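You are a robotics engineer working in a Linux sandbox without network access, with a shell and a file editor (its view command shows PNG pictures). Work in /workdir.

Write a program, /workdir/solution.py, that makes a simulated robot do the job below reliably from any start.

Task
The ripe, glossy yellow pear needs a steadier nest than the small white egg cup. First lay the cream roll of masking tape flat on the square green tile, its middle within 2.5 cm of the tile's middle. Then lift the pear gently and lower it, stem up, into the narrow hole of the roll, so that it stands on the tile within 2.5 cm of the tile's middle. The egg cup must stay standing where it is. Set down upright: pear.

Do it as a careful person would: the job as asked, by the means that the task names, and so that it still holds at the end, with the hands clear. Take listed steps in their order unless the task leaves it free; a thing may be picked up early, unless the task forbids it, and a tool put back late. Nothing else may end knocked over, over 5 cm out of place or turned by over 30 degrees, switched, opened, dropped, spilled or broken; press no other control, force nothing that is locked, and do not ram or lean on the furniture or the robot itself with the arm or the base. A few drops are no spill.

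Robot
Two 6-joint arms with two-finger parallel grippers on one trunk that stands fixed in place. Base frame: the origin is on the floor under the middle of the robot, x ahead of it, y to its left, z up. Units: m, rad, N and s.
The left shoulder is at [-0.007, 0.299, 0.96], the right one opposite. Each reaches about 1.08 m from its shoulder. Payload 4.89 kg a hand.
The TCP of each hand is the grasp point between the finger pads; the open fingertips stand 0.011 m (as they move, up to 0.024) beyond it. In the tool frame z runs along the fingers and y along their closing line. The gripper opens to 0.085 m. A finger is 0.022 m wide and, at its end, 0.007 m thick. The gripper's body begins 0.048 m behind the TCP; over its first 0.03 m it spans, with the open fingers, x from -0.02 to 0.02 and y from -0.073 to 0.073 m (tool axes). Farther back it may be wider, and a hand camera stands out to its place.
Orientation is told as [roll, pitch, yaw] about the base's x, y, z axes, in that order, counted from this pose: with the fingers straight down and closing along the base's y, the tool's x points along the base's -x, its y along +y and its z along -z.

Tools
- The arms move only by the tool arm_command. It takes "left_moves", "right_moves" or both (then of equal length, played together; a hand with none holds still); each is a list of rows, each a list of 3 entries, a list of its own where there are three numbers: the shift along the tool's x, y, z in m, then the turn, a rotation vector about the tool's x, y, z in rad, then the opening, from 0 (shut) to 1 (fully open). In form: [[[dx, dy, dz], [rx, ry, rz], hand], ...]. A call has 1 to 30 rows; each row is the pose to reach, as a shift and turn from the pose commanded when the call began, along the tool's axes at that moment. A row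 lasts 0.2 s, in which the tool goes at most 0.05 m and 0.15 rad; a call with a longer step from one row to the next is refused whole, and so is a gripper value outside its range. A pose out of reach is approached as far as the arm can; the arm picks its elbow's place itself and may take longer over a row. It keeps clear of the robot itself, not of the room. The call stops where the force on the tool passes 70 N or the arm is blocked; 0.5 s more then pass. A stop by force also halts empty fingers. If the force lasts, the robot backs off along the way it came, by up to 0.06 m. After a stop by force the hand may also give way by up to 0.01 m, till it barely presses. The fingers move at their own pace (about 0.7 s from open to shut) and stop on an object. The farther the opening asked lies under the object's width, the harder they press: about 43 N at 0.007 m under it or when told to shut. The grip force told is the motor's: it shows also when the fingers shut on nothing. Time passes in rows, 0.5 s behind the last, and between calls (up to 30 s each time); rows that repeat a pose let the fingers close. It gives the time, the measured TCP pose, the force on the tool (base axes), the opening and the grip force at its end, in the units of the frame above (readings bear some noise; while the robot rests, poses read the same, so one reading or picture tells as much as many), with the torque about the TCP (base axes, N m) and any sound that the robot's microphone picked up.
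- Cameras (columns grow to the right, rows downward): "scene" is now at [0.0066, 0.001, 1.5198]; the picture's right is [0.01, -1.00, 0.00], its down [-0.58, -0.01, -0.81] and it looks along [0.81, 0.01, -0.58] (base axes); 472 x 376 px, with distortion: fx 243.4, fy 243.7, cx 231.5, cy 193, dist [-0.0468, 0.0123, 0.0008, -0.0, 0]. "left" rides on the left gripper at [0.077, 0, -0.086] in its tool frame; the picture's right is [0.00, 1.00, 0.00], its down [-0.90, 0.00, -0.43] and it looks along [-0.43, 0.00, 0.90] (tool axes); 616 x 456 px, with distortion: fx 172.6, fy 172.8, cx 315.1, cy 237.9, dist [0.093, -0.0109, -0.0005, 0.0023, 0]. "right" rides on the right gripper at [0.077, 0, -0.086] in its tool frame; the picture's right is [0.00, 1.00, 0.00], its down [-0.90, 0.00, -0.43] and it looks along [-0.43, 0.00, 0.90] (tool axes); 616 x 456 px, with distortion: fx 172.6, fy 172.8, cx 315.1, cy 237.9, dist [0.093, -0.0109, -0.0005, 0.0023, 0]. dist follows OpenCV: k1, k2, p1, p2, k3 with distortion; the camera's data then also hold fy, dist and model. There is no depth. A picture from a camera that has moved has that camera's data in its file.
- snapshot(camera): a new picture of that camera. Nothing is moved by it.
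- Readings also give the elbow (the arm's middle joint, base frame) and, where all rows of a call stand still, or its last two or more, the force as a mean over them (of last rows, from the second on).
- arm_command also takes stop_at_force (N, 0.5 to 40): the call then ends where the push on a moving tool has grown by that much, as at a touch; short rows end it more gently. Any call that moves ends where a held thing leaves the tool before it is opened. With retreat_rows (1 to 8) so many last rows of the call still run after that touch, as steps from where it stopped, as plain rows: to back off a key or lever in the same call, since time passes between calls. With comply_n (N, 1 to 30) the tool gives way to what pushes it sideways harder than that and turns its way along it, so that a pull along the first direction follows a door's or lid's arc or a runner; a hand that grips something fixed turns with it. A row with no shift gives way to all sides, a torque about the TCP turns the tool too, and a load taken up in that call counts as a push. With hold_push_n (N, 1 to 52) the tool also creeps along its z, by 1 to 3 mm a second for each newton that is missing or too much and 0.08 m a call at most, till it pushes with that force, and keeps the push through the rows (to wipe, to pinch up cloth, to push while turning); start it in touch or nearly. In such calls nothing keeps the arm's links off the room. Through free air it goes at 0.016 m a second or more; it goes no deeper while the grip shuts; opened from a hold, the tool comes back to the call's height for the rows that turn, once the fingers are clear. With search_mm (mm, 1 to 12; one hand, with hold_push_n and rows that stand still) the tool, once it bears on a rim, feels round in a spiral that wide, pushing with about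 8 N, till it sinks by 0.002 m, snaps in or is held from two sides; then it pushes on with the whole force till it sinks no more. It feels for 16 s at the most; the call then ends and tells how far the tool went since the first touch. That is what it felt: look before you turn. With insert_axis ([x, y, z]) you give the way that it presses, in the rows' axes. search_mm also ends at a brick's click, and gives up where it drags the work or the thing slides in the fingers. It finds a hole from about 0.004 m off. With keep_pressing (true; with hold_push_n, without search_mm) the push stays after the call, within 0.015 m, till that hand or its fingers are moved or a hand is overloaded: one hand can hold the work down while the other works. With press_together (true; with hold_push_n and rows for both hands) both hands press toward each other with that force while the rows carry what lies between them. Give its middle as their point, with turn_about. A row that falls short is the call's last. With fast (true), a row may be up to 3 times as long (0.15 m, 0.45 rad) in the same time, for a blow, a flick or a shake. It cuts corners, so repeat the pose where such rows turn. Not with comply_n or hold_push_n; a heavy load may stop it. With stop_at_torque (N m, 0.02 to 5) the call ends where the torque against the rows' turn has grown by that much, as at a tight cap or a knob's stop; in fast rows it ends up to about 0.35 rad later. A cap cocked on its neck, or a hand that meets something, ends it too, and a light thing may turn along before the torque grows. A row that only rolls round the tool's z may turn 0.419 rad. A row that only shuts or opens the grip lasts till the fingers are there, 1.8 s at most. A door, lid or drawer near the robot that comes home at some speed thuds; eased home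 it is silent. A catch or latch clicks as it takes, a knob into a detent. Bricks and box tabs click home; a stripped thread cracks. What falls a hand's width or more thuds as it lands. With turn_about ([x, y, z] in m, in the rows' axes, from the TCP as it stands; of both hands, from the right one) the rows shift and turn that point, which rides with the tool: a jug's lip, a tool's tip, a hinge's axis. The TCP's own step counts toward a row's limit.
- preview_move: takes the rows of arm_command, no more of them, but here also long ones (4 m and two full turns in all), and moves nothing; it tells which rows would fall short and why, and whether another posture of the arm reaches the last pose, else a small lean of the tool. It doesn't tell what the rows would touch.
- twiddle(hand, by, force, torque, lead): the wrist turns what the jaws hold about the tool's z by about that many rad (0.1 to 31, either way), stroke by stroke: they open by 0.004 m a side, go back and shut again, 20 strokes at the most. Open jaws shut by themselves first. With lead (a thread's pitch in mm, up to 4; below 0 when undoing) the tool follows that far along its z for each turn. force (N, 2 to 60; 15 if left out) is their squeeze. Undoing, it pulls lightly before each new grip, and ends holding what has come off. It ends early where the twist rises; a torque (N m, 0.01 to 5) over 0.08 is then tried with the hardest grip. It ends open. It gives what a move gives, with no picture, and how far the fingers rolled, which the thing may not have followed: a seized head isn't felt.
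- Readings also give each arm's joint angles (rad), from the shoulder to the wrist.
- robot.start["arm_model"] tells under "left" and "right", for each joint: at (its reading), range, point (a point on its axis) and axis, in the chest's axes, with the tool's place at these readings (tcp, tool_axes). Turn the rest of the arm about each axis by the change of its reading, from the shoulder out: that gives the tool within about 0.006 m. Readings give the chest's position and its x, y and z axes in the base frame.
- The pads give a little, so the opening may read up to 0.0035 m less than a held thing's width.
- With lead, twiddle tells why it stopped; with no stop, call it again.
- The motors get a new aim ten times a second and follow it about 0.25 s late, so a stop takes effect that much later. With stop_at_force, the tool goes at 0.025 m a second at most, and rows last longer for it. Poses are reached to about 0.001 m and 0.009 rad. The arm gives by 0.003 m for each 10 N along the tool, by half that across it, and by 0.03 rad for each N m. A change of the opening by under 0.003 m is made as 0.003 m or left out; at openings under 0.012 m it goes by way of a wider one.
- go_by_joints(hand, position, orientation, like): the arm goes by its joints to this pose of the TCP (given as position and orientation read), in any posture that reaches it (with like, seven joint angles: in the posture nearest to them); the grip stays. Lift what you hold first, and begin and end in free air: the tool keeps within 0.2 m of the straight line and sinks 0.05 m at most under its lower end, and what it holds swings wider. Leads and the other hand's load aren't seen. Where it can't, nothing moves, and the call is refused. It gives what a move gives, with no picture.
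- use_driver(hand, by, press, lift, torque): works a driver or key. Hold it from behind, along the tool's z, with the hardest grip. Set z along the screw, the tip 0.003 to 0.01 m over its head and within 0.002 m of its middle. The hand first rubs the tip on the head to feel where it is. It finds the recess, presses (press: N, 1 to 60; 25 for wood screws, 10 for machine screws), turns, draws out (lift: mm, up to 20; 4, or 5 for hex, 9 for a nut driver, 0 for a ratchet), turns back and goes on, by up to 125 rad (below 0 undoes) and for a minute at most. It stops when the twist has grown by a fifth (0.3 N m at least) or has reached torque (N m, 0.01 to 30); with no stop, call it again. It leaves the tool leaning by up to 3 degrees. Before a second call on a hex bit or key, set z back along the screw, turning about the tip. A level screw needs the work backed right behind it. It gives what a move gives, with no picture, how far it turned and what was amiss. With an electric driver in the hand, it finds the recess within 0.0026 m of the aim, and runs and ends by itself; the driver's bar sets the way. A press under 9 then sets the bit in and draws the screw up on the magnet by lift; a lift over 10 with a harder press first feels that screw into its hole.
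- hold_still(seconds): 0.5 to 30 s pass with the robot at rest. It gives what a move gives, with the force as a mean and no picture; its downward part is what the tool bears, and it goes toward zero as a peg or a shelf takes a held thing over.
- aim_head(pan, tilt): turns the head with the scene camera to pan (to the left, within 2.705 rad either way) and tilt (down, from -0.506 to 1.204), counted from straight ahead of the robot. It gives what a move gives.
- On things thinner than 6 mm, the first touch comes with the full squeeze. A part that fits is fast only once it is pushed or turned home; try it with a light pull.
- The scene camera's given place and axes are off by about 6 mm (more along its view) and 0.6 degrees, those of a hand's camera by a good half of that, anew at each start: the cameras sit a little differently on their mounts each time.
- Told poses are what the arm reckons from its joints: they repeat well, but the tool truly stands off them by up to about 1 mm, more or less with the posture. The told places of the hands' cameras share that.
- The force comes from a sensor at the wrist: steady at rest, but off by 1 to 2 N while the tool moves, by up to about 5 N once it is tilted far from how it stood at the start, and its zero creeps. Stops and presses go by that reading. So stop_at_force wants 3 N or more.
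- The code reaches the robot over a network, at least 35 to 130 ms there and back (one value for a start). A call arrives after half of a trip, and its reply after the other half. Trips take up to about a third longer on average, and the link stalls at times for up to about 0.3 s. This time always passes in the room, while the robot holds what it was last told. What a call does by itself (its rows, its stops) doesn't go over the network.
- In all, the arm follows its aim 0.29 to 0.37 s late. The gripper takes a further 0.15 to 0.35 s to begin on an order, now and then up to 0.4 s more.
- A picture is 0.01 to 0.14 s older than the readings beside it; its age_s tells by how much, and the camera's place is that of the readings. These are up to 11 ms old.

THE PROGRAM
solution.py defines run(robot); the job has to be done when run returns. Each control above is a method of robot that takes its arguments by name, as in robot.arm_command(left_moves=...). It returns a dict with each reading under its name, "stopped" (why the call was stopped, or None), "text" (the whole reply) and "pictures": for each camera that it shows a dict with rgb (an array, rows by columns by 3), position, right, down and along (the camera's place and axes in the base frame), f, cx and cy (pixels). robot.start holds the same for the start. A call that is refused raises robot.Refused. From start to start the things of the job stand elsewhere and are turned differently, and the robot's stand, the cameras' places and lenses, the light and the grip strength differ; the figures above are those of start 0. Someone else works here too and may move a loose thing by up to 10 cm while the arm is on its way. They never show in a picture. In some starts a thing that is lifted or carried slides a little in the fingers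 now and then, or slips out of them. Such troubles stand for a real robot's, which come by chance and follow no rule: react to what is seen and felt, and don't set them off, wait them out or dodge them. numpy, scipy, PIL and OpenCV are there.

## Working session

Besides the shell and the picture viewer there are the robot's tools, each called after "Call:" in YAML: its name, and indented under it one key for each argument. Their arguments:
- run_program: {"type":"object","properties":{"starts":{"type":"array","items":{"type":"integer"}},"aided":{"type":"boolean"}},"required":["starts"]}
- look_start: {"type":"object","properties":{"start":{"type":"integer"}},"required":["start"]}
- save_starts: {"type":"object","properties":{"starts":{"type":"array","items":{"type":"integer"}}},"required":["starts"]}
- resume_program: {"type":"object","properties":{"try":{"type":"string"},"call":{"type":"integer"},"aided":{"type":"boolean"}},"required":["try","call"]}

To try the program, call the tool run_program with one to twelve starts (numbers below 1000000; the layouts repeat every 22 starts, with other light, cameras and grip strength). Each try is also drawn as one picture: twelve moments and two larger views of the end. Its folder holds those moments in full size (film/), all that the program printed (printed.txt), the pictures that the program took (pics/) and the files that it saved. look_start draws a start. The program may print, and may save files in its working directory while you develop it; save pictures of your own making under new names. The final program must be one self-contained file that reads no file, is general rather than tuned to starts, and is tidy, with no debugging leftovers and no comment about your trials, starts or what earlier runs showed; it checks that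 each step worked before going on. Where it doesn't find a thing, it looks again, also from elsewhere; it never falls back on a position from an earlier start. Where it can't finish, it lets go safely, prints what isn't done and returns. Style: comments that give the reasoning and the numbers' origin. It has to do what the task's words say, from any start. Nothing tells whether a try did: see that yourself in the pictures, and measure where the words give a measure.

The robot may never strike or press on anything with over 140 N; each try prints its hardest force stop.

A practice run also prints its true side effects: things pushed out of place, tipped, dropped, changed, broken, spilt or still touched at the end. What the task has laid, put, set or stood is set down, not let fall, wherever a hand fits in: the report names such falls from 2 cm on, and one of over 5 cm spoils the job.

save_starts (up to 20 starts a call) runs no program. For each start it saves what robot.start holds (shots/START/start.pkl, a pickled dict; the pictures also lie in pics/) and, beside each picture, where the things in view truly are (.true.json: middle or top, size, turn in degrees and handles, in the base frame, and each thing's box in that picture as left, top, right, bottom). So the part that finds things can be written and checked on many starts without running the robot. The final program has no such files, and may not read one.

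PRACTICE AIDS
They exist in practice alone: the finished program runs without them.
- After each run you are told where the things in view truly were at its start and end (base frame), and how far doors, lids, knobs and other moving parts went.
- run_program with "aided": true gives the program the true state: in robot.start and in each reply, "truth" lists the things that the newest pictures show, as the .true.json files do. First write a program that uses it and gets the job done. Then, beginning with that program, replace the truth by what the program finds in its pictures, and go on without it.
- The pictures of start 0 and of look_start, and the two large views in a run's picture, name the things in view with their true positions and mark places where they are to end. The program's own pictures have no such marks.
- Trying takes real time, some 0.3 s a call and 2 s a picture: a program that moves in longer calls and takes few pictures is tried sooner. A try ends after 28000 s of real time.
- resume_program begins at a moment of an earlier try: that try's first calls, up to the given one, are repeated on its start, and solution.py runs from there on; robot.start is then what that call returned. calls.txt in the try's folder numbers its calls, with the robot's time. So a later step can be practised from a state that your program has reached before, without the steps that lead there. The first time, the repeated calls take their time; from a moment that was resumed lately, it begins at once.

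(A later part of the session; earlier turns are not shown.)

```bash
cd /workdir/dev; cat p3_job.py
```

```text
# ---------------------------------------------------------------- holds

def spun(pose, grip):
    """A round thing can be held from any side: the tool's poses for the sides the wrist likes."""
    facing = angles(grip.axes)[0]
    return [pose @ Pose(np.zeros(3), turn(UP * (yaw - facing))) @ grip
            for yaw in np.linspace(-1.5, 1.5, 31)]


class Hold:
    """How one thing is handled. `seat` is the height of the thing's middle above its target's once
    it is down, `carry` that of its underside above the worktop on the way, `widths` what the jaws
    may read with it between them, and `press` the force (N) that counts as a touch. `body` covers
    it with spheres. `grips` gives (cost, tool in the thing's frame), and `takings` gives
    (cost, tool in the base frame) for one of them."""

    @staticmethod
    def takings(pose, grip):
        return [(0.0, tool) for tool in spun(pose, grip)]


class RollHold(Hold):
    """The roll is wider than the jaws open, so it is pinched by its wall from above."""
    thing, target = Roll, Tile
    seat, carry = (Tile.height + Roll.height) / 2, 0.066     # clears low things by the sink
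    opening, widths, press = 0.045, (0.008, 0.026), 6.0
    body = np.array([(0.03 * np.cos(a), 0.03 * np.sin(a), 0, 0.025) for a in EIGHTHS])
    widest = np.zeros(3)

    @staticmethod
    def grips():
        """Leaning adds reach, but lets the roll swing."""
        wall = (Roll.radius + Roll.hole) / 2 - 0.001
        return [(3 * lean, Pose(np.array([0, side * wall, 0.016]), attitude(0, lean)))
                for lean in (0, 0.1, 0.2, 0.3, 0.45, 0.6) for side in (-1, 1)]

    @staticmethod
    def backed_off(tool):
        return tool.shifted(UP * 0.065)

    @staticmethod
    def squeeze(arm):
        arm.grip(0)

    @staticmethod
    def tighten(arm, force):
        """Told to shut, the jaws follow the wall by themselves."""

    @staticmethod
    def release(arm):
        arm.grip(0.04)


class PearHold(Hold):
    """The pear is taken at a slant, as the palm has no room for its neck. The smooth, tapering
    neck gives no hold, so the pads' lowest corners reach past the widest part of the belly."""
    thing, target = Pear, Roll
    seat, carry = (Pear.height - Roll.height) / 2, 0.080     # 2 cm over the rims of cup and roll
    opening, widths, press = FULL_OPENING, (0.050, 0.072), 3.5
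    body = np.array([(0, 0, Pear.belly, Pear.radius), (0, 0, 0.035, 0.018)])
    widest = UP * Pear.belly

    @classmethod
    def grips(cls):
        # Each millimetre past the belly is one more that the pear has to slide in the hole.
        corner = cls.widest - UP * 0.004
        return [(2 * (lean - 0.75), Pose(corner - attitude(0, lean) @ PAD_CORNER, attitude(0, lean)))
                for lean in (0.75, 0.85, 0.95, 1.05)]

    @staticmethod
    def backed_off(tool):
        return tool.shifted(-0.075 * tool.axes[:, 2])

    @classmethod
    def squeeze(cls, arm):
        """Close to a light hold, far short of shut. Pear and pads give 6 mm under it, and the
        jaws hunt if asked for an opening within that give, so the second step goes past it."""
        arm.grip(0.074)
        arm.grip(0.0565)
        cls.tighten(arm, 15)

    @staticmethod
    def tighten(arm, force):
        """Close by the smallest steps that the jaws make; each adds up to 12 N."""
        while arm.read("gripper_force") < force and arm.opening > 0.048:
            arm.grip(arm.opening - GRIP_STEP)

    @staticmethod
    def release(arm):
        """The fingers don't fit into the hole beside the pear. With their tips at the rim they
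        ease off, so that it slides the last of the way down between the pads. They rise a
        little before they open wide, or they would brush the roll along."""
        while arm.read("gripper_force") > 2 and arm.opening < 0.07:
            arm.grip(arm.opening + GRIP_STEP)
        arm.play([arm.aim.shifted(UP * 0.005)])
        arm.grip(0.079)


class FallenPearHold(PearHold):
    """A pear that lies on the worktop is taken from its stem's side, and stands up as the hand
    swings forward. The belly is round, so the hand may be a little askew."""

    @classmethod
    def takings(cls, pose, grip):
        heading = np.arctan2(pose.axes[1, 2], pose.axes[0, 2])
        for askew in (0, -0.25, 0.25, -0.5, 0.5):
            axes = turn(UP * (heading + askew)) @ turn([0, pose.tilt, 0])
            yield 6 * askew ** 2, Pose(pose.point(cls.widest) - axes @ cls.widest, axes) @ grip


class TurningHold(FallenPearHold):
    """Where that side isn't free, the pear is first taken from any other and laid down anew."""
    target = None

    @classmethod
    def grips(cls):
        return [(abs(lean), Pose(cls.widest, attitude(0, Pear.lying + lean) @ turn(UP * flip)))
                for lean in np.linspace(-0.8, 0.8, 9) for flip in (0, np.pi)]


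@dataclass
class Load:
    """A thing in a hand: its pose in the tool's frame, and the tool's pose when it was taken."""
    arm: Arm
    hold: type
    held: Pose
    taken: Pose

    @property
    def pose(self):
        return self.arm.aim @ self.held

    def gripped(self):
        """Take up any slack that a slide has left, and tell whether the thing is still there."""
        self.hold.tighten(self.arm, 10)
        low, high = self.hold.widths
        return low < self.arm.read("width") < high and self.arm.read("gripper_force") > 3

    def check(self):
        if not self.gripped():
            raise Setback(f"the {self.hold.thing.name} has slipped out of the hand")

    def look(self):
        """The hand's picture. The roll may have swung or slid, so its seat is measured anew.
        The pear's tip is hidden by the palm, and a slide shows in the jaws' readings instead."""
        view = self.arm.look()
        if self.hold.thing is Roll:
            seen, share = track(view, Roll, self.pose, (0.005, 0.005, 0.15))
            if share > 0.4:
                self.held = self.arm.aim.inverse() @ seen
        return view


def standing(pear):
    """The pear's neck is crooked by 4 degrees, and it settles in the cup towards that side.
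    So its base's axis is that much nearer to the vertical than the outline's."""
    lean = rotvec(tipping(pear.axes[:, 2]))
    return Pose(pear.at, turn(lean * max(1 - 0.07 / max(pear.tilt, 1e-6), 0)))


# ---------------------------------------------------------------- planning

class Planner:
    """Knows where things are, and chooses grips and ways among them."""

    def __init__(self, robot):
        self.robot = robot
        self.arms = [Arm(robot, "left"), Arm(robot, "right")]
        self.poses = {}                               # each thing's pose as last seen
        self.worktop, self.worktop_doubt = 0.9, 0.04  # a usual worktop, until it is measured
        self.cup, self.pear_taken = None, False
        self.load = None

    @property
    def pear_in_roll(self):
        return (self.pear_taken and Pear in self.poses and Roll in self.poses
                and apart(self.poses[Pear].at, self.poses[Roll].at) < 0.045)

    def posts(self, *ignored):
        """What the arms have to keep clear of. The egg cup is 0.05 m across."""
        posts = [] if self.cup is None else [Post(self.cup, 0.027)]
        if Roll in self.poses and Roll not in ignored:
            posts.append(Post(self.poses[Roll].at + UP * Roll.height / 2, Roll.radius))
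        if Pear in self.poses and Pear not in ignored:
            # Its stem ends 0.065 m from its middle. Only its neck stands out of the roll.
            pear, radius = self.poses[Pear], 0.02 if self.pear_in_roll else Pear.radius + 0.005
            posts.append(Post(pear.at + UP * 0.065, max(radius, 0.065 * np.sin(pear.tilt))))
        return posts

    def room(self, arm, tool, opening, floor):
        """The gap that the arm and its load would keep from everything; -1 if out of reach."""
        spheres, spare = arm.limbs(tool, opening)
        if self.load and self.load.arm is arm:
            spheres = np.vstack([spheres, placed(self.load.hold.body, tool @ self.load.held)])
        return clearance(spheres, self.posts(), self.worktop + floor) if spare > 0 else -1.0

    def strain(self, arm, tool, opening, touched):
        """What it costs to work at this pose: about 1 each for a wrist twisted to its end and for
        a brush with something, less for a stretched arm. The fingers (the first four spheres) are
        meant to come close to the `touched` things and to the worktop."""
        spheres, spare = arm.limbs(tool, opening)
        spare = min(spare, arm.limbs(tool.shifted(UP * 0.04), opening)[1])
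        gap = min(clearance(spheres[:4], self.posts(*touched), self.worktop - 0.02),
                  clearance(spheres[4:], self.posts(touched[0]), self.worktop))
        pan = arm.bearing(tool.at)
        twist = angles(tool.axes)[0] - pan
        # With the fingers pointing along the elbow's axis, the wrist would be in its dead point.
        sideways = tool.axes[:, 2] @ turn(UP * pan)[:, 1]
        if spare <= 0 or gap < 0.004 or abs(twist) > WRIST_TWIST or abs(sideways) > 0.7:
            return np.inf
        return 0.1 * twist ** 2 + 40 * max(0.025 - gap, 0) + 10 * max(0.02 - spare, 0)

    def goal(self, hold):
        return Pose(self.poses[hold.target].at + UP * hold.seat, np.eye(3))

    def placing(self, arm, hold, grip):
        """The cost and the tool's pose of the easiest way to hold the thing at its goal."""
        return cheapest((self.strain(arm, tool, hold.opening, (hold.thing, hold.target)), tool)
                        for tool in spun(self.goal(hold), grip))

    def takings(self, arm, hold, pose, grip):
        """The costs and the tool's poses for this grip, where the arm can also come and lift."""
        rise = UP * self.headroom(hold, pose)
        for cost, tool in hold.takings(pose, grip):
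            if arm.reaches(tool.shifted(rise)) and arm.reaches(hold.backed_off(tool).shifted(rise)):
                yield cost + self.strain(arm, tool, hold.opening, (hold.thing,)), tool

    def plan(self, hold, arms, pose):
        """The cost, arm and tool's pose for taking a thing at this pose in a way that suits its goal."""
        best = (np.inf, None, None)
        for arm, (cost, grip) in product(arms, hold.grips()):
            more, tool = cheapest(self.takings(arm, hold, pose, grip)) if cost < best[0] else NO_WAY
            if hold.target and cost + more < best[0]:
                more += self.placing(arm, hold, grip)[0]
            best = cheapest([best, (cost + more, arm, tool)])
        return best

    def headroom(self, hold, pose):
        """How far above this pose a thing is carried."""
        return max(self.worktop + hold.carry + hold.thing.height / 2 - pose.at[2], 0.02)

    def route(self, arm, end):
        """Waypoints to `end`: straight if that is clear, else over the top. Unknown low things
        are passed with 6 cm between them and the worktop, or as much as the two ends keep."""
        def room(pose):
            return self.room(arm, pose, arm.opening, 0.048)

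        def raised(pose, height, pull):
            # A stretched arm can only rise if it draws in as well.
            inward = unit((arm.shoulder - pose.at) * (1, 1, 0))
            return pose.shifted((UP + pull * inward) * (height - pose.at[2]))

        start = arm.aim
        needed = min(0.012, room(start), room(end)) - 0.003
        for height, pull in product(min(start.at[2], end.at[2]) + np.r_[0, 0.02:0.3:0.03], (0, 0.8, 2)):
            via = [raised(pose, height, pull) for pose in (start, end) if pose.at[2] < height]
            stops = [start, *via, end]
            if all(room(pose) >= needed for a, b in zip(stops, stops[1:])
                   for pose in between(a, b, 0.02, eased=False)):
                return stops[1:]
        raise Setback(f"the {arm.side} arm has no clear way")

    def go(self, arm, end):
        for other in self.arms:
            if other is not arm:
                self.park(other)
        arm.move(*self.route(arm, end), pace=0.03 if self.load else 0.045)

    def park(self, arm):
        """High up and well to the side, out of the head's view of the worktop."""
        rest = Pose(arm.shoulder + (0.34, 0.06 * arm.sign, 0.26), attitude(0, 0))
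        if np.linalg.norm(arm.aim.at - rest.at) > 0.02:
            arm.move(*self.route(arm, rest))

    def nearest_arm(self, thing):
        return min(self.arms, key=lambda arm: apart(arm.shoulder, self.poses[thing].at))


# ---------------------------------------------------------------- looking

class Observer(Planner):
    """Finds and measures things: from afar with the head, from close by with a hand's camera."""

    def look_at(self, arm, point, swing=0.0, lean=0.0, distance=0.17):
        """A hand's picture of a point, from as near the asked viewpoint as is free; None if none is."""
        for more, back in sorted(product((0, 0.2, 0.4, 0.6, 0.8), (0, 0.03, 0.06, 0.1)),
                                 key=lambda change: change[0] + 5 * change[1]):
            axes = attitude(np.clip(arm.bearing(point) + swing, -1.5, 1.5), min(lean + more, 1.0))
            # 4.5 cm to the camera's side of the fingers, the point shows in the picture's middle.
            tool = Pose(point - axes @ (0.045, 0, distance + back), axes)
            if self.room(arm, tool, FULL_OPENING, 0.04) > 0.025:
                self.go(arm, tool)
                return arm.look()
        return None

    def levels(self, thing):
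        """The heights, with their doubts, at which a thing's middle may be."""
        levels = [(self.worktop + thing.rise, self.worktop_doubt)]
        if thing is Pear and self.pear_taken:
            # If it has fallen, it lies (0.026 m) or stands (0.049 m) on the worktop or the tile.
            levels.append((self.worktop + 0.038, 0.015))
        return levels

    def see(self, view, thing):
        """Find a thing in a view and note its pose. Tells whether it showed."""
        nears = [self.poses.get(thing)]
        if thing is Tile and Tile not in self.poses and Roll in self.poses:
            nears.append(self.poses[Roll].shifted(UP * -RollHold.seat))      # it may be under the roll
        for near, (height, doubt) in product(nears, self.levels(thing)):
            # 8 mm allow for the camera's own seating.
            pose = view and detect(view, thing, height, max(doubt, 0.008), near)
            if pose and (thing is not Pear or self.possible(pose)):
                self.note(thing, pose)
                return True
        return False

    def fallen(self, pear):
        """Whether a pear at this pose is too low to be in the egg cup."""
        return pear.at[2] < self.worktop + 0.07

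    def possible(self, pear):
        """One view hardly tells a near, high pear from a far, low one. But it can't hang in the air."""
        return not self.pear_taken or self.fallen(pear) or apart(pear.at, self.cup) < 0.03

    def note(self, thing, pose):
< truncated lines 328-399 >
...uess.point(PearHold.widest) for guess in guesses], axis=0)
            belly[2] = self.worktop + Pear.radius
            rests = [np.eye(3)] + [turn(UP * yaw) @ turn([0, Pear.lying, 0]) for yaw in EIGHTHS]
            guesses = [Pose(belly - axes @ PearHold.widest, axes) for axes in rests]
        else:
            guesses = [pose.shifted(UP * (self.worktop + Pear.rise - pose.at[2])) for pose in guesses]
        pear, shares = agreed(Pear, guesses, (0.02, max(self.worktop_doubt, 0.003), 0.2), views)
        if sum(share > 0.5 for share in shares) < 3:
            return False
        self.note(Pear, standing(pear))
        return True

    def measure_neck(self, views):
        """Note how the pear stands in the roll. Its belly has little play, but it may lean any way."""
        belly = self.goal(PearHold).point(PearHold.widest)
        leans = [(0, 0, 0)] + [(0.5 * np.cos(a), 0.5 * np.sin(a), 0) for a in EIGHTHS]
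        guesses = [Pose(belly - turn(lean) @ PearHold.widest, turn(lean)) for lean in leans]
        neck, shares = agreed(Neck, guesses, (0.005, 0.003, 0.2), views)
        if np.mean(shares) < 0.4:
            del self.poses[Pear]
            raise Setback("the pear doesn't show in the roll")
        self.note(Pear, neck)


# ---------------------------------------------------------------- handling

class Handler(Observer):
    """Takes, carries, sets down and pushes things, and checks each of these as it goes."""

    def line_up(self, hold, arm, views):
        """Hover before the thing until it is seen where the hand expects it. Gives the tool's pose."""
        thing = hold.thing
        for _ in range(3):
            before = self.poses[thing]
            cost, _, tool = self.plan(hold, [arm], before)
            if cost == np.inf:
                raise Setback(f"the {arm.side} hand has no way to take the {thing.name}")
            self.go(arm, hold.backed_off(tool))
            view = arm.look()
            if thing is Pear:
                # One view leaves its lean and distance in doubt, so all of them count.
                if track(view, Pear, before, (0.003, 0.003, 0.1))[1] < 0.45:
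                    break
                self.measure_pear([*views, view], [before])
            elif not self.see(view, thing):
                break
            if np.linalg.norm(self.poses[thing].at - before.at) < 0.015:
                return self.poses[thing] @ before.inverse() @ tool
        raise Setback(f"the {thing.name} is no longer where it was")

    def take(self, hold, arm, views=()):
        """Come to the thing, see that it is between the fingers, grip it and lift it."""
        thing = hold.thing
        arm.grip(hold.opening)
        tool = self.line_up(hold, arm, views)
        arm.move(hold.backed_off(tool))
        touched = arm.feel(tool, 5.0, 0.004)
        seen, share = track(arm.look(), thing, self.poses[thing], (0.005, 0.005, 0.01))
        if touched or share < 0.35 or np.linalg.norm(seen.at - self.poses[thing].at) > 0.015:
            arm.move(hold.backed_off(arm.aim), pace=0.015)
            raise Setback(f"the {thing.name} isn't clear between the fingers")
        self.load = Load(arm, hold, tool.inverse() @ self.poses.pop(thing), tool)
        self.pear_taken |= thing is Pear
        hold.squeeze(arm)
        # The first 5 mm show whether the grip holds, while the thing can only settle back.
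        for rise, pace in ((0.005, 0.002), (self.headroom(hold, self.load.pose), 0.01)):
            self.load.check()
            arm.move(tool.shifted(UP * rise), pace=pace)
        self.load.check()

    def hover(self):
        """Carry the load to above its goal, and turn it as upright as the arm's reach allows."""
        arm, hold, pose = self.load.arm, self.load.hold, self.load.pose
        for share in (1, 0.6, 0.3, 0):
            taken_for_upright = Pose(pose.at, tipping(share * pose.axes[:, 2] + (1 - share) * UP))
            cost, tool = self.placing(arm, hold, taken_for_upright.inverse() @ arm.aim)
            if cost < np.inf:
                self.go(arm, tool.shifted(UP * self.headroom(hold, self.goal(hold))))
                return self.load.check()
        raise Setback(f"the {arm.side} hand can't reach the place for the {hold.thing.name}")

    def deliver(self):
        """Carry the load over its target, look again there, and set it down."""
        hold = self.load.hold
        self.load.look()
        for _ in range(4):
            self.hover()
            if not self.see(self.load.look(), hold.target):
                raise Setback(f"the {hold.target.name} is no longer where it was")
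            if apart(self.goal(hold).at, self.poses[Tile].at) > OFF_CENTRE:
                raise Setback("the roll has left the tile's middle")
            if apart(self.load.pose.at, self.goal(hold).at) < 0.01:
                return self.set_down()
        raise Setback(f"the {hold.thing.name} can't be brought over the {hold.target.name}")

    def set_down(self):
        """Lower the load until it touches, or until the fingertips are at its target's top:
        further down they would wedge in the roll's hole."""
        arm, hold, goal = self.load.arm, self.load.hold, self.goal(self.load.hold)
        # It is the widest part that has to meet the hole, or to be centred on the tile.
        shift = goal.point(hold.widest) - self.load.pose.point(hold.widest)
        tool = arm.aim.shifted(shift)
        top = self.poses[hold.target].at[2] + hold.target.height / 2
        stop = top + 0.0005 - tool.point(PAD_CORNER)[2]
        arm.move(arm.aim.shifted(shift * (1, 1, 0)), pace=0.01)
        # It may have slid in the fingers, so a touch is reckoned with from 28 mm above the goal.
        if arm.feel(tool.shifted(UP * max(0.028, stop + 0.005)), hold.press, 0.003):
            raise Setback(f"the {hold.thing.name} met something above the {hold.target.name}")
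        if not arm.feel(tool.shifted(UP * max(stop, -0.015)), hold.press, 0.0015) and stop < 0:
            raise Setback(f"the {hold.thing.name} found nothing to stand on")
        self.load.check()
        self.poses[hold.thing] = goal
        self.let_go()

    def let_go(self):
        arm, hold = self.load.arm, self.load.hold
        hold.release(arm)
        self.load = None
        for _ in range(2):      # a move ends early if the thing only then leaves the fingers
            if arm.play(between(arm.aim, hold.backed_off(arm.aim), 0.015)):
                break

    def lower(self):
        """Lower the load straight down until it bears on something, and let go."""
        arm, hold = self.load.arm, self.load.hold
        arm.feel(arm.aim.shifted(UP * (self.worktop + 0.015 - self.load.pose.at[2])), hold.press, 0.0015)
        self.let_go()

    def put_back(self):
        load, arm = self.load, self.load.arm
        above = load.taken.shifted(UP * self.headroom(load.hold, load.taken @ load.held))
        arm.move(arm.aim.shifted(UP * max(above.at[2] - arm.aim.at[2], 0)), pace=0.01)
        self.go(arm, above)
        load.check()
        self.poses[load.hold.thing] = load.taken @ load.held
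        self.lower()

    def push(self, thing, start, way):
        """Push a thing along `way` with a flat side of the shut fingers, their tips from `start` on."""
        heading, leans, options = np.arctan2(way[1], way[0]), (0, -0.3, 0.3), []
        for arm, quarter, lean, side in product(self.arms, range(4), leans, leans):
            axes = attitude(heading + quarter * np.pi / 2, lean, side)
            # Shut, the fingertips stand 0.024 m beyond the TCP, and are about 0.02 m across.
            tool = Pose(start - 0.01 * unit(way) - 0.024 * axes[:, 2], axes)
            cost = self.strain(arm, tool, 0, (thing, Roll)) + 2 * np.hypot(lean, side)
            options.append((cost, arm, tool))
        cost, arm, tool = cheapest(options)
        if cost == np.inf:
            raise Setback(f"no finger can get behind the {thing.name}")
        back = -0.05 * tool.axes[:, 2]
        arm.grip(0)
        self.go(arm, tool.shifted(back))
        if not arm.feel(tool, 4.0, 0.003):
            arm.feel(tool.shifted(way), 6.0, 0.0015)
        clear = arm.aim.shifted(-0.012 * unit(way))
        arm.move(clear, clear.shifted(back), pace=0.015)
        self.park(arm)
        arm.grip(FULL_OPENING)


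# ---------------------------------------------------------------- the job

class Job(Handler):
    """Goes round in a loop: look how far the job has come, then do the step that is due."""

    def lay_roll(self):
        arm = self.plan(RollHold, self.arms, self.poses[Roll])[1] or self.nearest_arm(Roll)
        view = self.find(arm, Tile)
        if self.worktop_doubt > 0.006:
            self.worktop, self.worktop_doubt = self.poses[Tile].at[2] - Tile.rise, 0.006
        if apart(self.poses[Pear].at, self.poses[Tile].at) < 0.25:
            self.see(view, Pear)
        self.find(arm, Roll)
        self.take(RollHold, arm)
        self.deliver()

    def nest_pear(self):
        arm = self.nearest_arm(Pear)
        arm.grip(FULL_OPENING)
        views, guesses = [self.find(arm, Pear)], [self.poses[Pear]]
        for swing in (-0.6, 0.6, 0, -1.1, 1.1):
            # A standing pear shows its outline from the side, a fallen one from above.
            lean = 0.1 if self.fallen(self.poses[Pear]) else 0.9
            view = self.look_at(arm, self.poses[Pear].at, swing, lean, 0.12)
            if self.see(view, Pear):
                views.append(view)
                guesses.append(self.poses[Pear])
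            if len(views) >= 3 and self.measure_pear(views, guesses):
                break
        else:
            raise Setback("the views of the pear don't agree")
        hold = PearHold if self.poses[Pear].tilt < 0.6 else FallenPearHold
        # A cost over 2 is more than a fully twisted wrist and a tight spot together.
        if hold is FallenPearHold and self.plan(hold, [arm], self.poses[Pear])[0] > 2:
            self.take(TurningHold, arm, views)
            self.load.taken = self.handy_place()
            return self.put_back()
        self.take(hold, arm, views)
        return self.deliver()

    def handy_place(self):
        """The tool's pose for laying the pear down, close by, where it is easiest to take again."""
        arm, taken, held = self.load.arm, self.load.taken, self.load.held
        belly = (taken @ held).point(PearHold.widest)
        inward = unit((arm.shoulder - belly) * (1, 1, 0))
        shifts = [way * turn(UP * bearing) @ inward for way in (0.07, 0.14) for bearing in (-1, 0, 1)]
        options = []
        for yaw, shift in product(EIGHTHS, [np.zeros(3), *shifts]):
            tool = Pose(belly + shift, turn(UP * yaw)) @ taken.shifted(-belly)
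            pear = tool @ held
            cost = 5 * np.linalg.norm(shift) + self.strain(arm, tool, FULL_OPENING, (Pear,))
            if (cost < np.inf and arm.reaches(tool.shifted(UP * self.headroom(PearHold, pear)))
                    and clearance(placed(PearHold.body, pear), self.posts(), 0) > 0.02):
                options.append((cost + self.plan(FallenPearHold, [arm], pear)[0], tool))
        cost, tool = cheapest(options)
        return tool if cost < np.inf else taken

    def right_pear(self):
        """Push a leaning neck upright, 22 mm above the pear's middle, where its radius is 20 mm.
        The pear rolls on its belly, which moves ahead by its radius for each radian."""
        pear = self.poses[Pear]
        lean, tilt = unit(pear.axes[:, 2] * (1, 1, 0)), standing(pear).tilt
        belly = pear.point(PearHold.widest) - Pear.radius * tilt * lean
        end = belly + UP * (0.022 - Pear.belly) + 0.02 * lean
        run = 0.012 + 0.09 * tilt       # from clear of the neck, which swings and rolls that far
        self.push(Pear, end + run * lean, -run * lean)

    def centre_nest(self):
        """With the pear in it the roll can't be pinched, so it is slid back on the tile."""
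        roll = self.poses[Roll].at
        off = (roll - self.poses[Tile].at) * (1, 1, 0)
        self.push(Roll, roll + (Roll.radius + 0.006) * unit(off), -off - 0.006 * unit(off))

    def next_step(self):
        """See how far the job has come, and give the step that is due; None if none is."""
        self.survey()
        if apart(self.poses[Roll].at, self.poses[Tile].at) > 0.05 and not self.pear_in_roll:
            return self.lay_roll
        views = self.measure_nest(self.nearest_arm(Roll if self.pear_in_roll else Pear))
        roll, tile = self.poses[Roll], self.poses[Tile]
        if not self.pear_in_roll:
            # The pear has 5 mm of play in the hole, so the empty roll is held to that much less.
            if apart(roll.at, tile.at) > OFF_CENTRE - 0.005 or roll.tilt > 0.08:
                return self.lay_roll
            self.worktop, self.worktop_doubt = roll.at[2] - Roll.rise - Tile.height, 0.002
            return self.nest_pear
        self.measure_neck(views[1:])
        if self.poses[Pear].tilt > 0.2:         # standing on its base, its crooked neck leans by 0.1
            return self.right_pear
        if max(apart(roll.at, tile.at), apart(self.poses[Pear].at, tile.at)) > OFF_CENTRE:
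            return self.centre_nest
        return None

    def free_hand(self):
        """After a setback: put back what is still held, or open a hand that has lost its load."""
        load = self.load
        if load and load.gripped():
            self.put_back()
        elif load:
            if load.hold.target and apart(load.pose.at, self.goal(load.hold).at) < 0.03:
                self.poses[load.hold.thing] = self.goal(load.hold)     # it may have dropped into place
            self.let_go()

    def do(self):
        undone = {self.lay_roll: "laying the roll on the tile, and standing the pear in it",
                  self.nest_pear: "standing the pear in the roll",
                  self.right_pear: "setting the pear upright in the roll",
                  self.centre_nest: "bringing roll and pear to the tile's middle"}
        step, setbacks = self.lay_roll, []
        # Three rounds do if nothing goes wrong. A setback that keeps coming back won't go away.
        for _ in range(14):
            try:
                self.free_hand()
                step = self.next_step()
                if step is None:
                    break
                step()
            except (Setback, self.robot.Refused) as setback:
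                print(f"Setback: {setback}.")
                setbacks.append(str(setback))
                if setbacks.count(str(setback)) == 4:
                    break
        for tidy in (self.free_hand, lambda: self.load and self.lower(),
                     *(partial(self.park, arm) for arm in self.arms)):
            with suppress(Setback, self.robot.Refused):
                tidy()
        print(f"Not done, or not seen to be: {undone[step]}." if step
              else "Done: the pear stands in the roll on the tile.")


def run(robot):
    Job(robot).do()
```

```bash
cd /workdir/dev; sed -n 325,402p p3_job.py; cat p2_arm.py; cat p9_dev.py; cat build.sh
```

```text
        return not self.pear_taken or self.fallen(pear) or apart(pear.at, self.cup) < 0.03

    def note(self, thing, pose):
        self.poses[thing] = pose if thing is Tile else Pose(pose.at, tipping(pose.axes[:, 2]))
        if thing is Pear and not self.pear_taken:
            # The egg cup is 0.062 m high, and the pear's round base sits in its mouth.
            self.cup = np.array([*pose.point(UP * Pear.belly)[:2], self.worktop + 0.062])

    def wide_views(self):
        """Ever more pictures of the worktop: by the head, then by each hand from above."""
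        for arm in self.arms:
            self.park(arm)
        for pan, tilt in ((0, 0.62), (-0.5, 0.62), (0.5, 0.62)):
            self.robot.aim_head(pan=pan, tilt=tilt)
            yield View(self.robot.snapshot(camera="scene")["pictures"]["scene"], np.zeros(6))
        for arm, (x, y) in product(self.arms, ((0.6, 0.05), (0.6, 0.4), (0.75, 0.2))):
            self.go(arm, Pose(np.array([x, y * arm.sign, self.worktop + 0.34]), attitude(0, 0.5)))
            yield arm.look()

    def survey(self):
        """Look from afar for the things whose places aren't known."""
        views = self.wide_views()
        while missing := [thing for thing in (Roll, Tile, Pear) if thing not in self.poses]:
            view = next(views, None)
            if view is None:
                raise Setback(f"the {missing[0].name} can't be found")
            for thing in missing:
                self.see(view, thing)

    def find(self, arm, thing):
        """See a thing from close by, where it was last, or else wherever it shows from afar."""
        def confirmed():
            for swing in (0, -0.8, 0.8):
                view = self.look_at(arm, self.poses[thing].at, swing, thing.view_lean)
                if self.see(view, thing):
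                    return view
            del self.poses[thing]
            return None

        if view := confirmed():
            return view
        for wide in self.wide_views():
            if self.see(wide, thing) and (view := confirmed()):
                return view
        raise Setback(f"the {thing.name} can't be found")

    def measure_nest(self, arm):
        """Measure roll and tile from all round, as the roll hides most of the tile from any one side.
        The first time, this also reveals the camera's seating error. That matters for the pear: it
        leaves the open jaws 8 mm a side and has to be gripped to 2 mm in height."""
        viewpoints = [(-0.7, 0.8, 0.14), (0, 0.8, 0.17), (0.7, 0.8, 0.14)]
        if not arm.calibrated:
            viewpoints = [(-1.2, 0, 0.13), *viewpoints, (1.2, 0, 0.13)]
        views = [self.find(arm, Roll)]
        views += [view for spot in viewpoints if (view := self.look_at(arm, self.poses[Roll].at, *spot))]
        if not any(self.see(view, Tile) for view in views[::-1]):
            del self.poses[Tile]
            raise Setback("the tile doesn't show by the roll")
        mount = arm.mount.copy()
        sightings = [Sighting(thing, self.poses[thing], (0.02, 0.02, thing.wobble), views)
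                     for thing in (Roll, Tile)]
        roll, tile = fit(sightings, (20, 12, 8, 5, 3, 2), None if arm.calibrated else arm.mount)
        if sum(support(view, Roll, roll) > 0.5 for view in views) < max(len(views) - 1, 3):
            arm.mount[:] = mount
            raise Setback("the views of the roll don't agree")
        self.note(Roll, roll)
        self.note(Tile, tile)
        arm.calibrated = True
        return views

    def measure_pear(self, views, guesses):
        """Fit the pear to these views and note its pose if three of them bear it out."""
        if 2 * sum(map(self.fallen, guesses)) > len(guesses):
            # It then stands on its base, or lies pointing any way.
            belly = np.median([guess.point(PearHold.widest) for guess in guesses], axis=0)
            belly[2] = self.worktop + Pear.radius
            rests = [np.eye(3)] + [turn(UP * yaw) @ turn([0, Pear.lying, 0]) for yaw in EIGHTHS]
            guesses = [Pose(belly - axes @ PearHold.widest, axes) for axes in rests]


# ---------------------------------------------------------------- arms

FULL_OPENING, GRIP_STEP = 0.085, 0.0032        # the jaws make no step under 3 mm
PAD_CORNER = np.array([0.011, 0, 0.018])       # at the pear's width, on the camera's side; tool axes
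WRIST_TWIST = 2.85                             # the last joint turns 3.05 rad either way
# Link lengths of the robot's arm model. The arm is used up to 9 mm short of straight.
UPPER_ARM, FOREARM, STRETCH = 0.425, 0.392, 0.808
WRIST_OFFSET, WRIST_LINK, WRIST_TO_TCP = 0.134, 0.100, 0.242
# Spheres (x, y, z, radius; tool axes) that cover the gripper's body, its camera and the wrist.
HAND = np.array([(0, -0.05, -0.065, 0.025), (0, 0.05, -0.065, 0.025), (0, 0, -0.08, 0.032),
                 (0, 0, -0.12, 0.045), (0, 0, -0.18, 0.045), (0, 0, -WRIST_TO_TCP, 0.06),
                 (0.078, -0.015, -0.10, 0.028), (0.078, 0.015, -0.10, 0.028)])
NO_WAY = (np.inf, None)


class Setback(Exception):
    """A step didn't work out, but the job can be taken up again after a fresh look."""


class Post(NamedTuple):
    """Something that stands on the worktop, as an upright cylinder."""
    top: np.ndarray
    radius: float


def cheapest(options):
    """Options are tuples that begin with their cost."""
    return min(options, key=lambda option: option[0], default=NO_WAY)


def attitude(yaw, lean, side=0.0):
    """Tool axes: fingers down, then swung forward by `lean`, sideways by `side`, and turned left."""
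    return Rotation.from_euler("ZXY", (yaw, side, -lean)).as_matrix() @ np.diag([-1.0, 1.0, -1.0])


def angles(axes):
    """The yaw, lean and side of these tool axes."""
    yaw, side, pitch = Rotation.from_matrix(axes @ attitude(0, 0)).as_euler("ZXY")
    return np.array([yaw, -pitch, side])


def rotvec(axes):
    return Rotation.from_matrix(axes).as_rotvec()


def between(start, end, pace, eased=True):
    """Poses along the straight way, at most `pace` metres and 0.09 rad apart, so that 30 rows
    stay under half a turn. The yaw goes by way of 0, as the wrist has a stop at the back."""
    shift, swing = end.at - start.at, angles(end.axes) - angles(start.axes)
    steps = max(np.linalg.norm(shift) / pace, np.linalg.norm(swing) / 0.09, 0.5)
    shares = np.linspace(0, 1, int(np.ceil(steps * (1.5 if eased else 1))) + 1)[1:]
    if eased:
        shares = shares ** 2 * (3 - 2 * shares)
    first = angles(start.axes)
    return [Pose(start.at + share * shift, attitude(*(first + share * swing))) for share in shares]


def placed(spheres, pose):
    """Spheres that are given about a pose, in the base frame."""
    return np.c_[pose.point(spheres[:, :3]), spheres[:, 3]]


def clearance(spheres, posts, floor):
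    """The least gap between these spheres and the posts or a level floor."""
    centres, radii = spheres[:, :3], spheres[:, 3]
    gaps = [centres[:, 2] - floor]
    for top, radius in posts:
        beside = np.hypot(*(centres - top)[:, :2].T) - radius
        above = centres[:, 2] - top[2]
        gaps.append(np.hypot(np.maximum(beside, 0), np.maximum(above, 0)))
    return float((np.min(gaps, axis=0) - radii).min())


class Arm:
    """One arm with its gripper and camera."""

    def __init__(self, robot, side):
        self.robot, self.side, self.reading = robot, side, robot.start
        self.sign = 1 if side == "left" else -1
        self.shoulder = np.add(robot.start["chest position"], robot.start["arm_model"][side]["point"][0])
        # Rows count from the commanded pose, which the readings only scatter around.
        self.aim, self.opening = self.pose, min(self.read("width"), FULL_OPENING)
        self.mount, self.calibrated = np.zeros(6), False

    def read(self, name):
        return self.reading[f"{self.side}_{name}"]

    @property
    def pose(self):
        axes = Rotation.from_euler("xyz", self.read("orientation")).as_matrix() @ attitude(0, 0)
        return Pose(np.array(self.read("position"), float), axes)

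    def look(self):
        return View(self.robot.snapshot(camera=self.side)["pictures"][self.side], self.mount)

    def bearing(self, point):
        """The shoulder's pan that brings the wrist over a point; the wrist sits on the inner side."""
        out = point - self.shoulder
        aside = np.arcsin(min(WRIST_OFFSET / np.hypot(*out[:2]), 1))
        return np.arctan2(out[1], out[0]) + self.sign * aside

    def limbs(self, pose, opening):
        """Spheres that cover the arm from the forearm on, and how much reach it has to spare."""
        wrist = pose.point((0, 0, -WRIST_TO_TCP))
        pan = self.bearing(wrist)
        across = np.array([-np.sin(pan), np.cos(pan), 0])
        link = wrist + WRIST_LINK * unit(np.cross(across, pose.axes[:, 2]))
        end = link + self.sign * WRIST_OFFSET * across
        length, ahead = np.linalg.norm(end - self.shoulder), unit(end - self.shoulder)
        along = (UPPER_ARM ** 2 - FOREARM ** 2 + length ** 2) / (2 * length)
        rise = np.sqrt(max(UPPER_ARM ** 2 - along ** 2, 0))
        elbow = self.shoulder + along * ahead + rise * np.cross(ahead, across)
        arm = [link, (link + end) / 2] + [end + share * (elbow - end) for share in (0, 0.2, 0.4, 0.6)]
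        fingers = [(0, side * (opening / 2 + out), z, radius) for side in (-1, 1)
                   for out, z, radius in ((0.003, 0.008, 0.012), (0.012, -0.025, 0.018))]
        hand = placed(np.vstack([fingers, HAND]), pose)
        return np.vstack([hand, np.c_[arm, np.full(6, 0.06)]]), STRETCH - length

    def reaches(self, pose):
        return self.limbs(pose, 0)[1] > 0

    def play(self, path, **options):
        """Go through these poses, one a row. Tells whether the arm came to the end of them."""
        for first in range(0, len(path), 30):
            poses = path[first:first + 30]
            steps = [self.aim.inverse() @ pose for pose in poses]
            rows = [[step.at.tolist(), rotvec(step.axes).tolist(), self.opening / FULL_OPENING]
                    for step in steps]
            self.reading = self.robot.arm_command(**{f"{self.side}_moves": rows}, **options)
            off = self.pose.inverse() @ poses[-1]
            miss = max(np.linalg.norm(off.at), 0.1 * np.linalg.norm(rotvec(off.axes)))
            self.aim = self.pose if self.reading["stopped"] or miss > 0.003 else poses[-1]
            if self.reading["stopped"] or miss > 0.012:
                return False
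        return True

    def move(self, *poses, pace=0.045):
        legs = zip((self.aim,) + poses, poses)
        if not self.play([pose for start, end in legs for pose in between(start, end, pace)]):
            raise Setback(f"the {self.side} arm fell short ({self.reading['stopped'] or 'no reach'})")

    def feel(self, pose, force, pace):
        """Move towards a pose until something pushes back. Tells whether something did.
        A stop comes 0.25 s late and the arm gives 0.3 mm a newton, so each millimetre of
        `pace` adds some 4 N."""
        return not self.play(between(self.aim, pose, pace, eased=False), stop_at_force=force)

    def grip(self, opening):
        self.opening = float(np.clip(opening, 0, FULL_OPENING))
        self.play([self.aim])


# ======================= development wrapper (not part of the final program)
import pickle as _pk, traceback as _tb, builtins as _bi, sys as _sys, time as _time
_T = {}
def _log(*a):
    with open('log.txt', 'a') as f: _bi.print(*a, file=f)
def print(*a):
    _log('PRINT', *a); _bi.print(*a)
def _r(x, n=3): return np.round(np.array(x, float), n).tolist()
_NM = {'roll': 'masking tape roll', 'tile': 'wall tile', 'pear': 'pear', 'cup': 'egg cup'}
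class _Proxy:
    def __init__(s, robot):
        s.r = robot; s.start = robot.start; s.Refused = robot.Refused; s.n = 0; s.k = 0; s.note(robot.start)
    def note(s, r):
        t = r.get('truth')
        if t:
            for x in (t.get('things', []) if isinstance(t, dict) else t):
                o = _T.get(x['name'])
                if x['name'] in _NM.values() and (o is None or np.linalg.norm(np.subtract(o['centre'], x['centre'])) > 0.0015 or abs(o.get('tilt', 0) - x.get('tilt', 0)) > 1):
                    _log('      truth', x['name'], x['centre'], x.get('tilt'))
                    _T[x['name']] = x
                elif x['name'] in _NM.values(): _T[x['name']] = x
    def __getattr__(s, name):
        def call(**kw):
            f = _sys._getframe(1); st = []
            while f and len(st) < 6:
                if f.f_code.co_name not in ('play', '<listcomp>', 'run', '_run', 'do', '<module>', '<genexpr>'): st.append(f.f_code.co_name)
                if f.f_code.co_name == 'do': break
                f = f.f_back
            r = getattr(s.r, name)(**kw); s.k += 1; w = '<'.join(st[:4])
            if name == 'snapshot':
                s.n += 1; c = kw['camera']; _log(f'{s.k} snap{s.n:02d}', c, w); s.note(r)
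                _pk.dump(dict(pic=r['pictures'][c], T=dict(_T), mount={a.side: a.mount.copy() for a in _JOB[0].arms}.get(c)), open(f'snap{s.n:02d}_{c}_{[x for x in st if x not in ("look","look_at","confirmed")][0]}.pkl', 'wb'))
            elif name == 'arm_command':
                h = 'left' if 'left_moves' in kw else 'right'
                _log(f"{s.k} t{r['t']:.0f} {h[0].upper()} {w} n{len(kw[h+'_moves'])}", _r(r[h+'_position']), _r(r[h+'_orientation'], 2), 'F', _r(r[h+'_wrist_force'], 1), 'w', r[h+'_width'], r[h+'_gripper_force'], (r['stopped'] or '')[:90], *[l for l in r['text'].split('\n') if 'sound' in l.lower() or 'heard' in l.lower()])
            else: _log(s.k, name, kw)
            return r
        return call
_JOB = []
def _err(thing, pose):
    t = _T.get(_NM.get(thing.name))
    return '' if t is None or pose is None else 'err %s tilt %.0f:%s' % (_r((pose.at - t['centre']) * 1000, 1), np.degrees(pose.tilt), t.get('tilt'))
_detect, _fit, _track = detect, fit, track
_depth = [0]
def detect(view, thing, *a, **k):
    _depth[0] += 1; p = _detect(view, thing, *a, **k); _depth[0] -= 1
    _log('      detect', thing.__name__, None if p is None else (_r(p.at), round(float(support(view, thing, p)), 2)), _err(thing, p)); return p
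def fit(sightings, *a, **k):
    ps = _fit(sightings, *a, **k)
    if not _depth[0]:
        for s, p in zip(sightings, ps): _log('      fit', s.thing.__name__, _r(p.at), _r([support(v, s.thing, p) for v in s.views], 2), _err(s.thing, p))
    return ps
FAULT = None
_once = set()
def _fault(job):
    """Deliberate mishaps, to practise the recoveries."""
    hover, set_down, deliver = Job.hover, Job.set_down, Job.deliver
    rng = np.random.default_rng(int(abs(job.robot.start['left_position'][0]) * 1e5) + int(job.robot.start['pictures']['scene']['rgb'].sum() % 1000))
    def first(tag):
        if tag in _once: return False
        _once.add(tag); return True
    def bad_deliver(self):
        arm, pear = self.load.arm, self.load.hold.thing is Pear
        if FAULT == ('drop' if pear else 'droproll') and first('d'):
            to = self.goal(self.load.hold).at - self.load.pose.at; to[2] = 0
            arm.move(arm.aim.shifted(to * rng.uniform(0.3, 0.7)), pace=0.03)
            _log('FAULT drop'); keep = arm.opening; arm.grip(0.08); arm.grip(keep)
            raise Setback('fault')
        if FAULT == 'back' and first('b' + str(pear)):
            self.hover(); raise Setback('fault')
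        return deliver(self)
    def bad_set_down(self):
        arm = self.load.arm
        if self.load.hold.thing is Pear and FAULT == 'lean' and first('l'):
            a = rng.uniform(0, 2 * np.pi); R = turn(np.array([np.cos(a), 0.5 * np.sin(a), 0]) * rng.uniform(0.0, 0.1) + arm.aim.axes[:, 1] * rng.choice([0.35, 0.6]))
            b = self.load.pose.point(PearHold.widest)
            arm.move(Pose(b + R @ (arm.aim.at - b), R @ arm.aim.axes), pace=0.01); _log('FAULT lean')
            self.load.held = arm.aim.inverse() @ Pose(b - PearHold.widest, np.eye(3))
        set_down(self)
        if self.pear_taken and FAULT == 'shove' and first('s'):
            a = rng.uniform(0, 2 * np.pi); off = np.array([np.cos(a), np.sin(a), 0]); _log('FAULT shove', off)
            self.push(Roll, self.poses[Roll].at + (Roll.radius + 0.006) * off, -0.034 * off)
    Job.deliver, Job.set_down = bad_deliver, bad_set_down
    if FAULT == 'moved':
        def jog(self, thing):
            a = rng.uniform(0, 2 * np.pi); d = 0.1 * np.array([np.cos(a), np.sin(a), 0]) * rng.choice([0.3, 0.6, 1]); _log('FAULT moved', thing.name, _r(d))
            self.poses[thing] = self.poses[thing].shifted(d)
            if thing is Pear: self.cup = self.cup + d
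        line_up, find = Job.line_up, Job.find
        def bad_line_up(self, hold, arm, views):
            if first('lu' + hold.thing.name): jog(self, hold.thing)
            return line_up(self, hold, arm, views)
        def bad_find(self, arm, thing):
            if first('f' + thing.name): jog(self, thing)
            return find(self, arm, thing)
        def bad_deliver2(self):
            if first('d' + self.load.hold.thing.name): jog(self, self.load.hold.target)
            return deliver(self)
        Job.line_up, Job.find, Job.deliver = bad_line_up, bad_find, bad_deliver2
def run(robot):
    t0 = _time.process_time()
    job = Job(_Proxy(robot)); _JOB[:] = [job]
    if FAULT: _fault(job)
    try: job.do()
    except Exception: _log(_tb.format_exc()); _bi.print(_tb.format_exc()[-600:])
    _log('cpu', round(_time.process_time() - t0, 1), 'mounts', [_r(a.mount * 1000, 1) for a in job.arms])
#!/bin/bash
cd /workdir/dev
if [ "$1" = final ]; then cat p0_head.py p1_vision.py p2_arm.py p3_job.py > ../solution.py
else cat p0_head.py p1_vision.py p2_arm.py p3_job.py p9_dev.py > ../solution.py; fi
if [ -n "$1" ] && [ "$1" != final ]; then sed -i "s/^FAULT = None/FAULT = '$1'/" ../solution.py; fi
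python3 -m py_compile ../solution.py && wc -l ../solution.py
```

```bash
cd /workdir/dev; cat p0_head.py; cat t32.py; cat summ.py; ls ../runs/034_start79 ../runs/034_start79/*/ | head -80
```

```text
"""Lay a roll of masking tape on a green tile, then stand the pear from the egg cup in the roll.

There is no depth, so each thing is found by its colour and then located by fitting a model of
its shape to its outline, in several views where millimetres count. The job is a loop that looks
first and then does whichever step is due. So a thing that was moved, or has slipped out of the
hand, only costs another round. Units: m, rad and N, in the robot's base frame.
"""

from contextlib import suppress
from dataclasses import dataclass
from functools import partial
from itertools import chain, product
from typing import NamedTuple

import cv2
import numpy as np
from scipy.interpolate import CubicSpline
from scipy.spatial.transform import Rotation

OFF_CENTRE = 0.021      # the task allows 25 mm from the tile's middle; 4 are kept for measuring
UP = np.array([0.0, 0.0, 1.0])
EIGHTHS = np.arange(8) * np.pi / 4
from V import *
exec(compile(open('p3_job.py').read(),'p3','exec'))
import json,collections,time
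class R: pass
rng=np.random.default_rng(0); res=collections.Counter(); t0=time.time()
def way(j,arm,hold,pear):
    c,_,tool=j.plan(hold,[arm],pear)
    if c==np.inf: return 'noplan',None
    axes=attitude(np.clip(arm.bearing(pear.at)+0.6,-1.5,1.5),0.3); arm.aim=Pose(pear.at-axes@(0.045,0,0.12),axes)
    for l in (0.5,0.7,0.9):
        if not arm.reaches(arm.aim): axes=attitude(np.clip(arm.bearing(pear.at)+0.6,-1.5,1.5),l); arm.aim=Pose(pear.at-axes@(0.045,0,0.12),axes)
    try: j.route(arm,hold.backed_off(tool))
    except Setback: return 'noroute',None
    j.load=Load(arm,hold,tool.inverse()@j.poses.pop(Pear),tool); arm.aim=tool.shifted(UP*j.headroom(hold,pear))
    return 'ok',tool
for s in range(22):
    r=R(); r.start=pickle.load(open(f'/workdir/shots/{s}/start.pkl','rb'))
    T={}
    for f in glob.glob(f'/workdir/shots/{s}/**/*.true.json',recursive=True):
        d=json.load(open(f))
        for x in (d.get('things',[]) if isinstance(d,dict) else d): T[x['name']]=x
    tile=np.array(T[TI]['centre']); cup=np.array(T['egg cup']['centre'])
    for k in range(6):
        j=Job(r); j.worktop=0.92; j.pear_taken=True; j.cup=cup+UP*0.031
        j.go=lambda arm,end:(j.route(arm,end),setattr(arm,'aim',end))
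        while True:
            at=cup+(tile-cup)*rng.uniform(0,1)+rng.normal(0,0.04,3); at[2]=0.948
            if apart(at,cup)>0.06 and apart(at,tile)>0.09: break
        h=rng.uniform(-np.pi,np.pi); ax=turn(UP*h)@turn([0,1.93,0]); pear=Pose(at,tipping(ax[:,2]))
        j.poses={Tile:Pose(tile,np.eye(3)),Roll:Pose(tile+UP*0.029,np.eye(3)),Pear:pear}
        arm=j.nearest_arm(Pear); tag=''
        if j.plan(FallenPearHold,[arm],pear)[0]>HANDY:
            st,tool=way(j,arm,TurningHold,pear); tag='turn '+st
            if st=='ok':
                to=j.handy_place()
                try: j.route(arm,to.shifted(UP*0.1))
                except Setback: tag+=' nocarry'
                pear=to@j.load.held; j.load=None; j.poses[Pear]=pear
                if j.plan(FallenPearHold,[arm],pear)[0]>HANDY: tag+=' unhandy'
        st,tool=way(j,arm,FallenPearHold,pear); tag+=' take '+st
        if st=='ok':
            j.load.check=lambda:None
            try: j.hover(); tag+=' tilt%d'%(round(np.degrees(j.load.pose.tilt)/10)*10)
            except Setback as e: tag+=' '+str(e)
        res[tag]+=1
        if 'tilt0' not in tag: print(s,np.round(at[:2],2).tolist(),round(h,1),round(apart(at,cup),2),round(apart(at,tile),2),tag)
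print(res,time.time()-t0)
import sys,glob,re,numpy as np
for d in sorted(glob.glob(f'/workdir/runs/{sys.argv[1]}_start*'),key=lambda x:int(x.split('start')[-1])):
    L=open(d+'/log.txt').read().split('\n'); o=[]
    for i,l in enumerate(L):
        if 'PRINT' in l and 'Done' not in l: o.append('!'+l[6:60])
        if 'Traceback' in l: o.append('!!CRASH')
        if 'left the tool' in l and 'PRINT' not in l: o.append('!left:'+l.split()[0])
        if 'fit Pear' in l and i+1<len(L) and 'move<take' in L[i+1]: o.append('pear'+l[l.find('err')+3 if 'err' in l else len(l):].replace(', ',','))
        if 'squeeze<take<nest' in l and 'squeeze' not in L[i+1]: o.append('grip'+l[l.index(' w ')+2:].rstrip())
        if 'release<set_down' in l and 'release' not in L[i-1]:
            p=L[i-1]; m=re.findall(r'\[([^\]]*)\]',p); o.append('dn'+m[0].split(',')[2]+p[p.index(' w ')+2:].split(' stopped')[0])
        if 'look<deliver<nest' in l:
            f=[x for x in L[i+1:i+5] if 'fit Pear' in x]
            if f: o.append('h'+f[0][f[0].index('tilt')+4:])
        if 'fit Neck' in l: o.append('neck'+l[l.index('] [')+1:].replace(', ',','))
    print(d.split('start')[-1],'|'.join(o))
../runs/034_start79:
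calls.txt
film
film.png
log.txt
pics
printed.txt
snap01_scene_wide_views.pkl
snap02_left_find.pkl
snap03_left_find.pkl
snap04_left_line_up.pkl
snap05_left_take.pkl
snap06_left_deliver.pkl
snap07_left_find.pkl
snap08_left_find.pkl
snap09_left_line_up.pkl
snap10_left_take.pkl
snap11_left_deliver.pkl
snap12_left_find.pkl
snap13_left_find.pkl
snap14_left_line_up.pkl
snap15_left_take.pkl
snap16_left_deliver.pkl
snap17_left_find.pkl
snap18_left_find.pkl
snap19_left_line_up.pkl
snap20_left_take.pkl
snap21_left_deliver.pkl
solution.py

../runs/034_start79/film/:
00_0s.png
01_7s.png
02_25s.png
03_39s.png
04_52s.png
05_64s.png
06_85s.png
07_98s.png
08_110s.png
09_126s.png
10_150s.png
11_168s.png

../runs/034_start79/pics/:
000_left.json
000_left.png
000_right.json
000_right.png
000_scene.json
000_scene.png
005_scene.json
005_scene.png
008_left.json
008_left.png
010_left.json
010_left.png
014_left.json
014_left.png
018_left.json
018_left.png
023_left.json
023_left.png
034_left.json
034_left.png
036_left.json
036_left.png
040_left.json
040_left.png
044_left.json
044_left.png
049_left.json
049_left.png
060_left.json
060_left.png
062_left.json
062_left.png
066_left.json
066_left.png
069_left.json
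```

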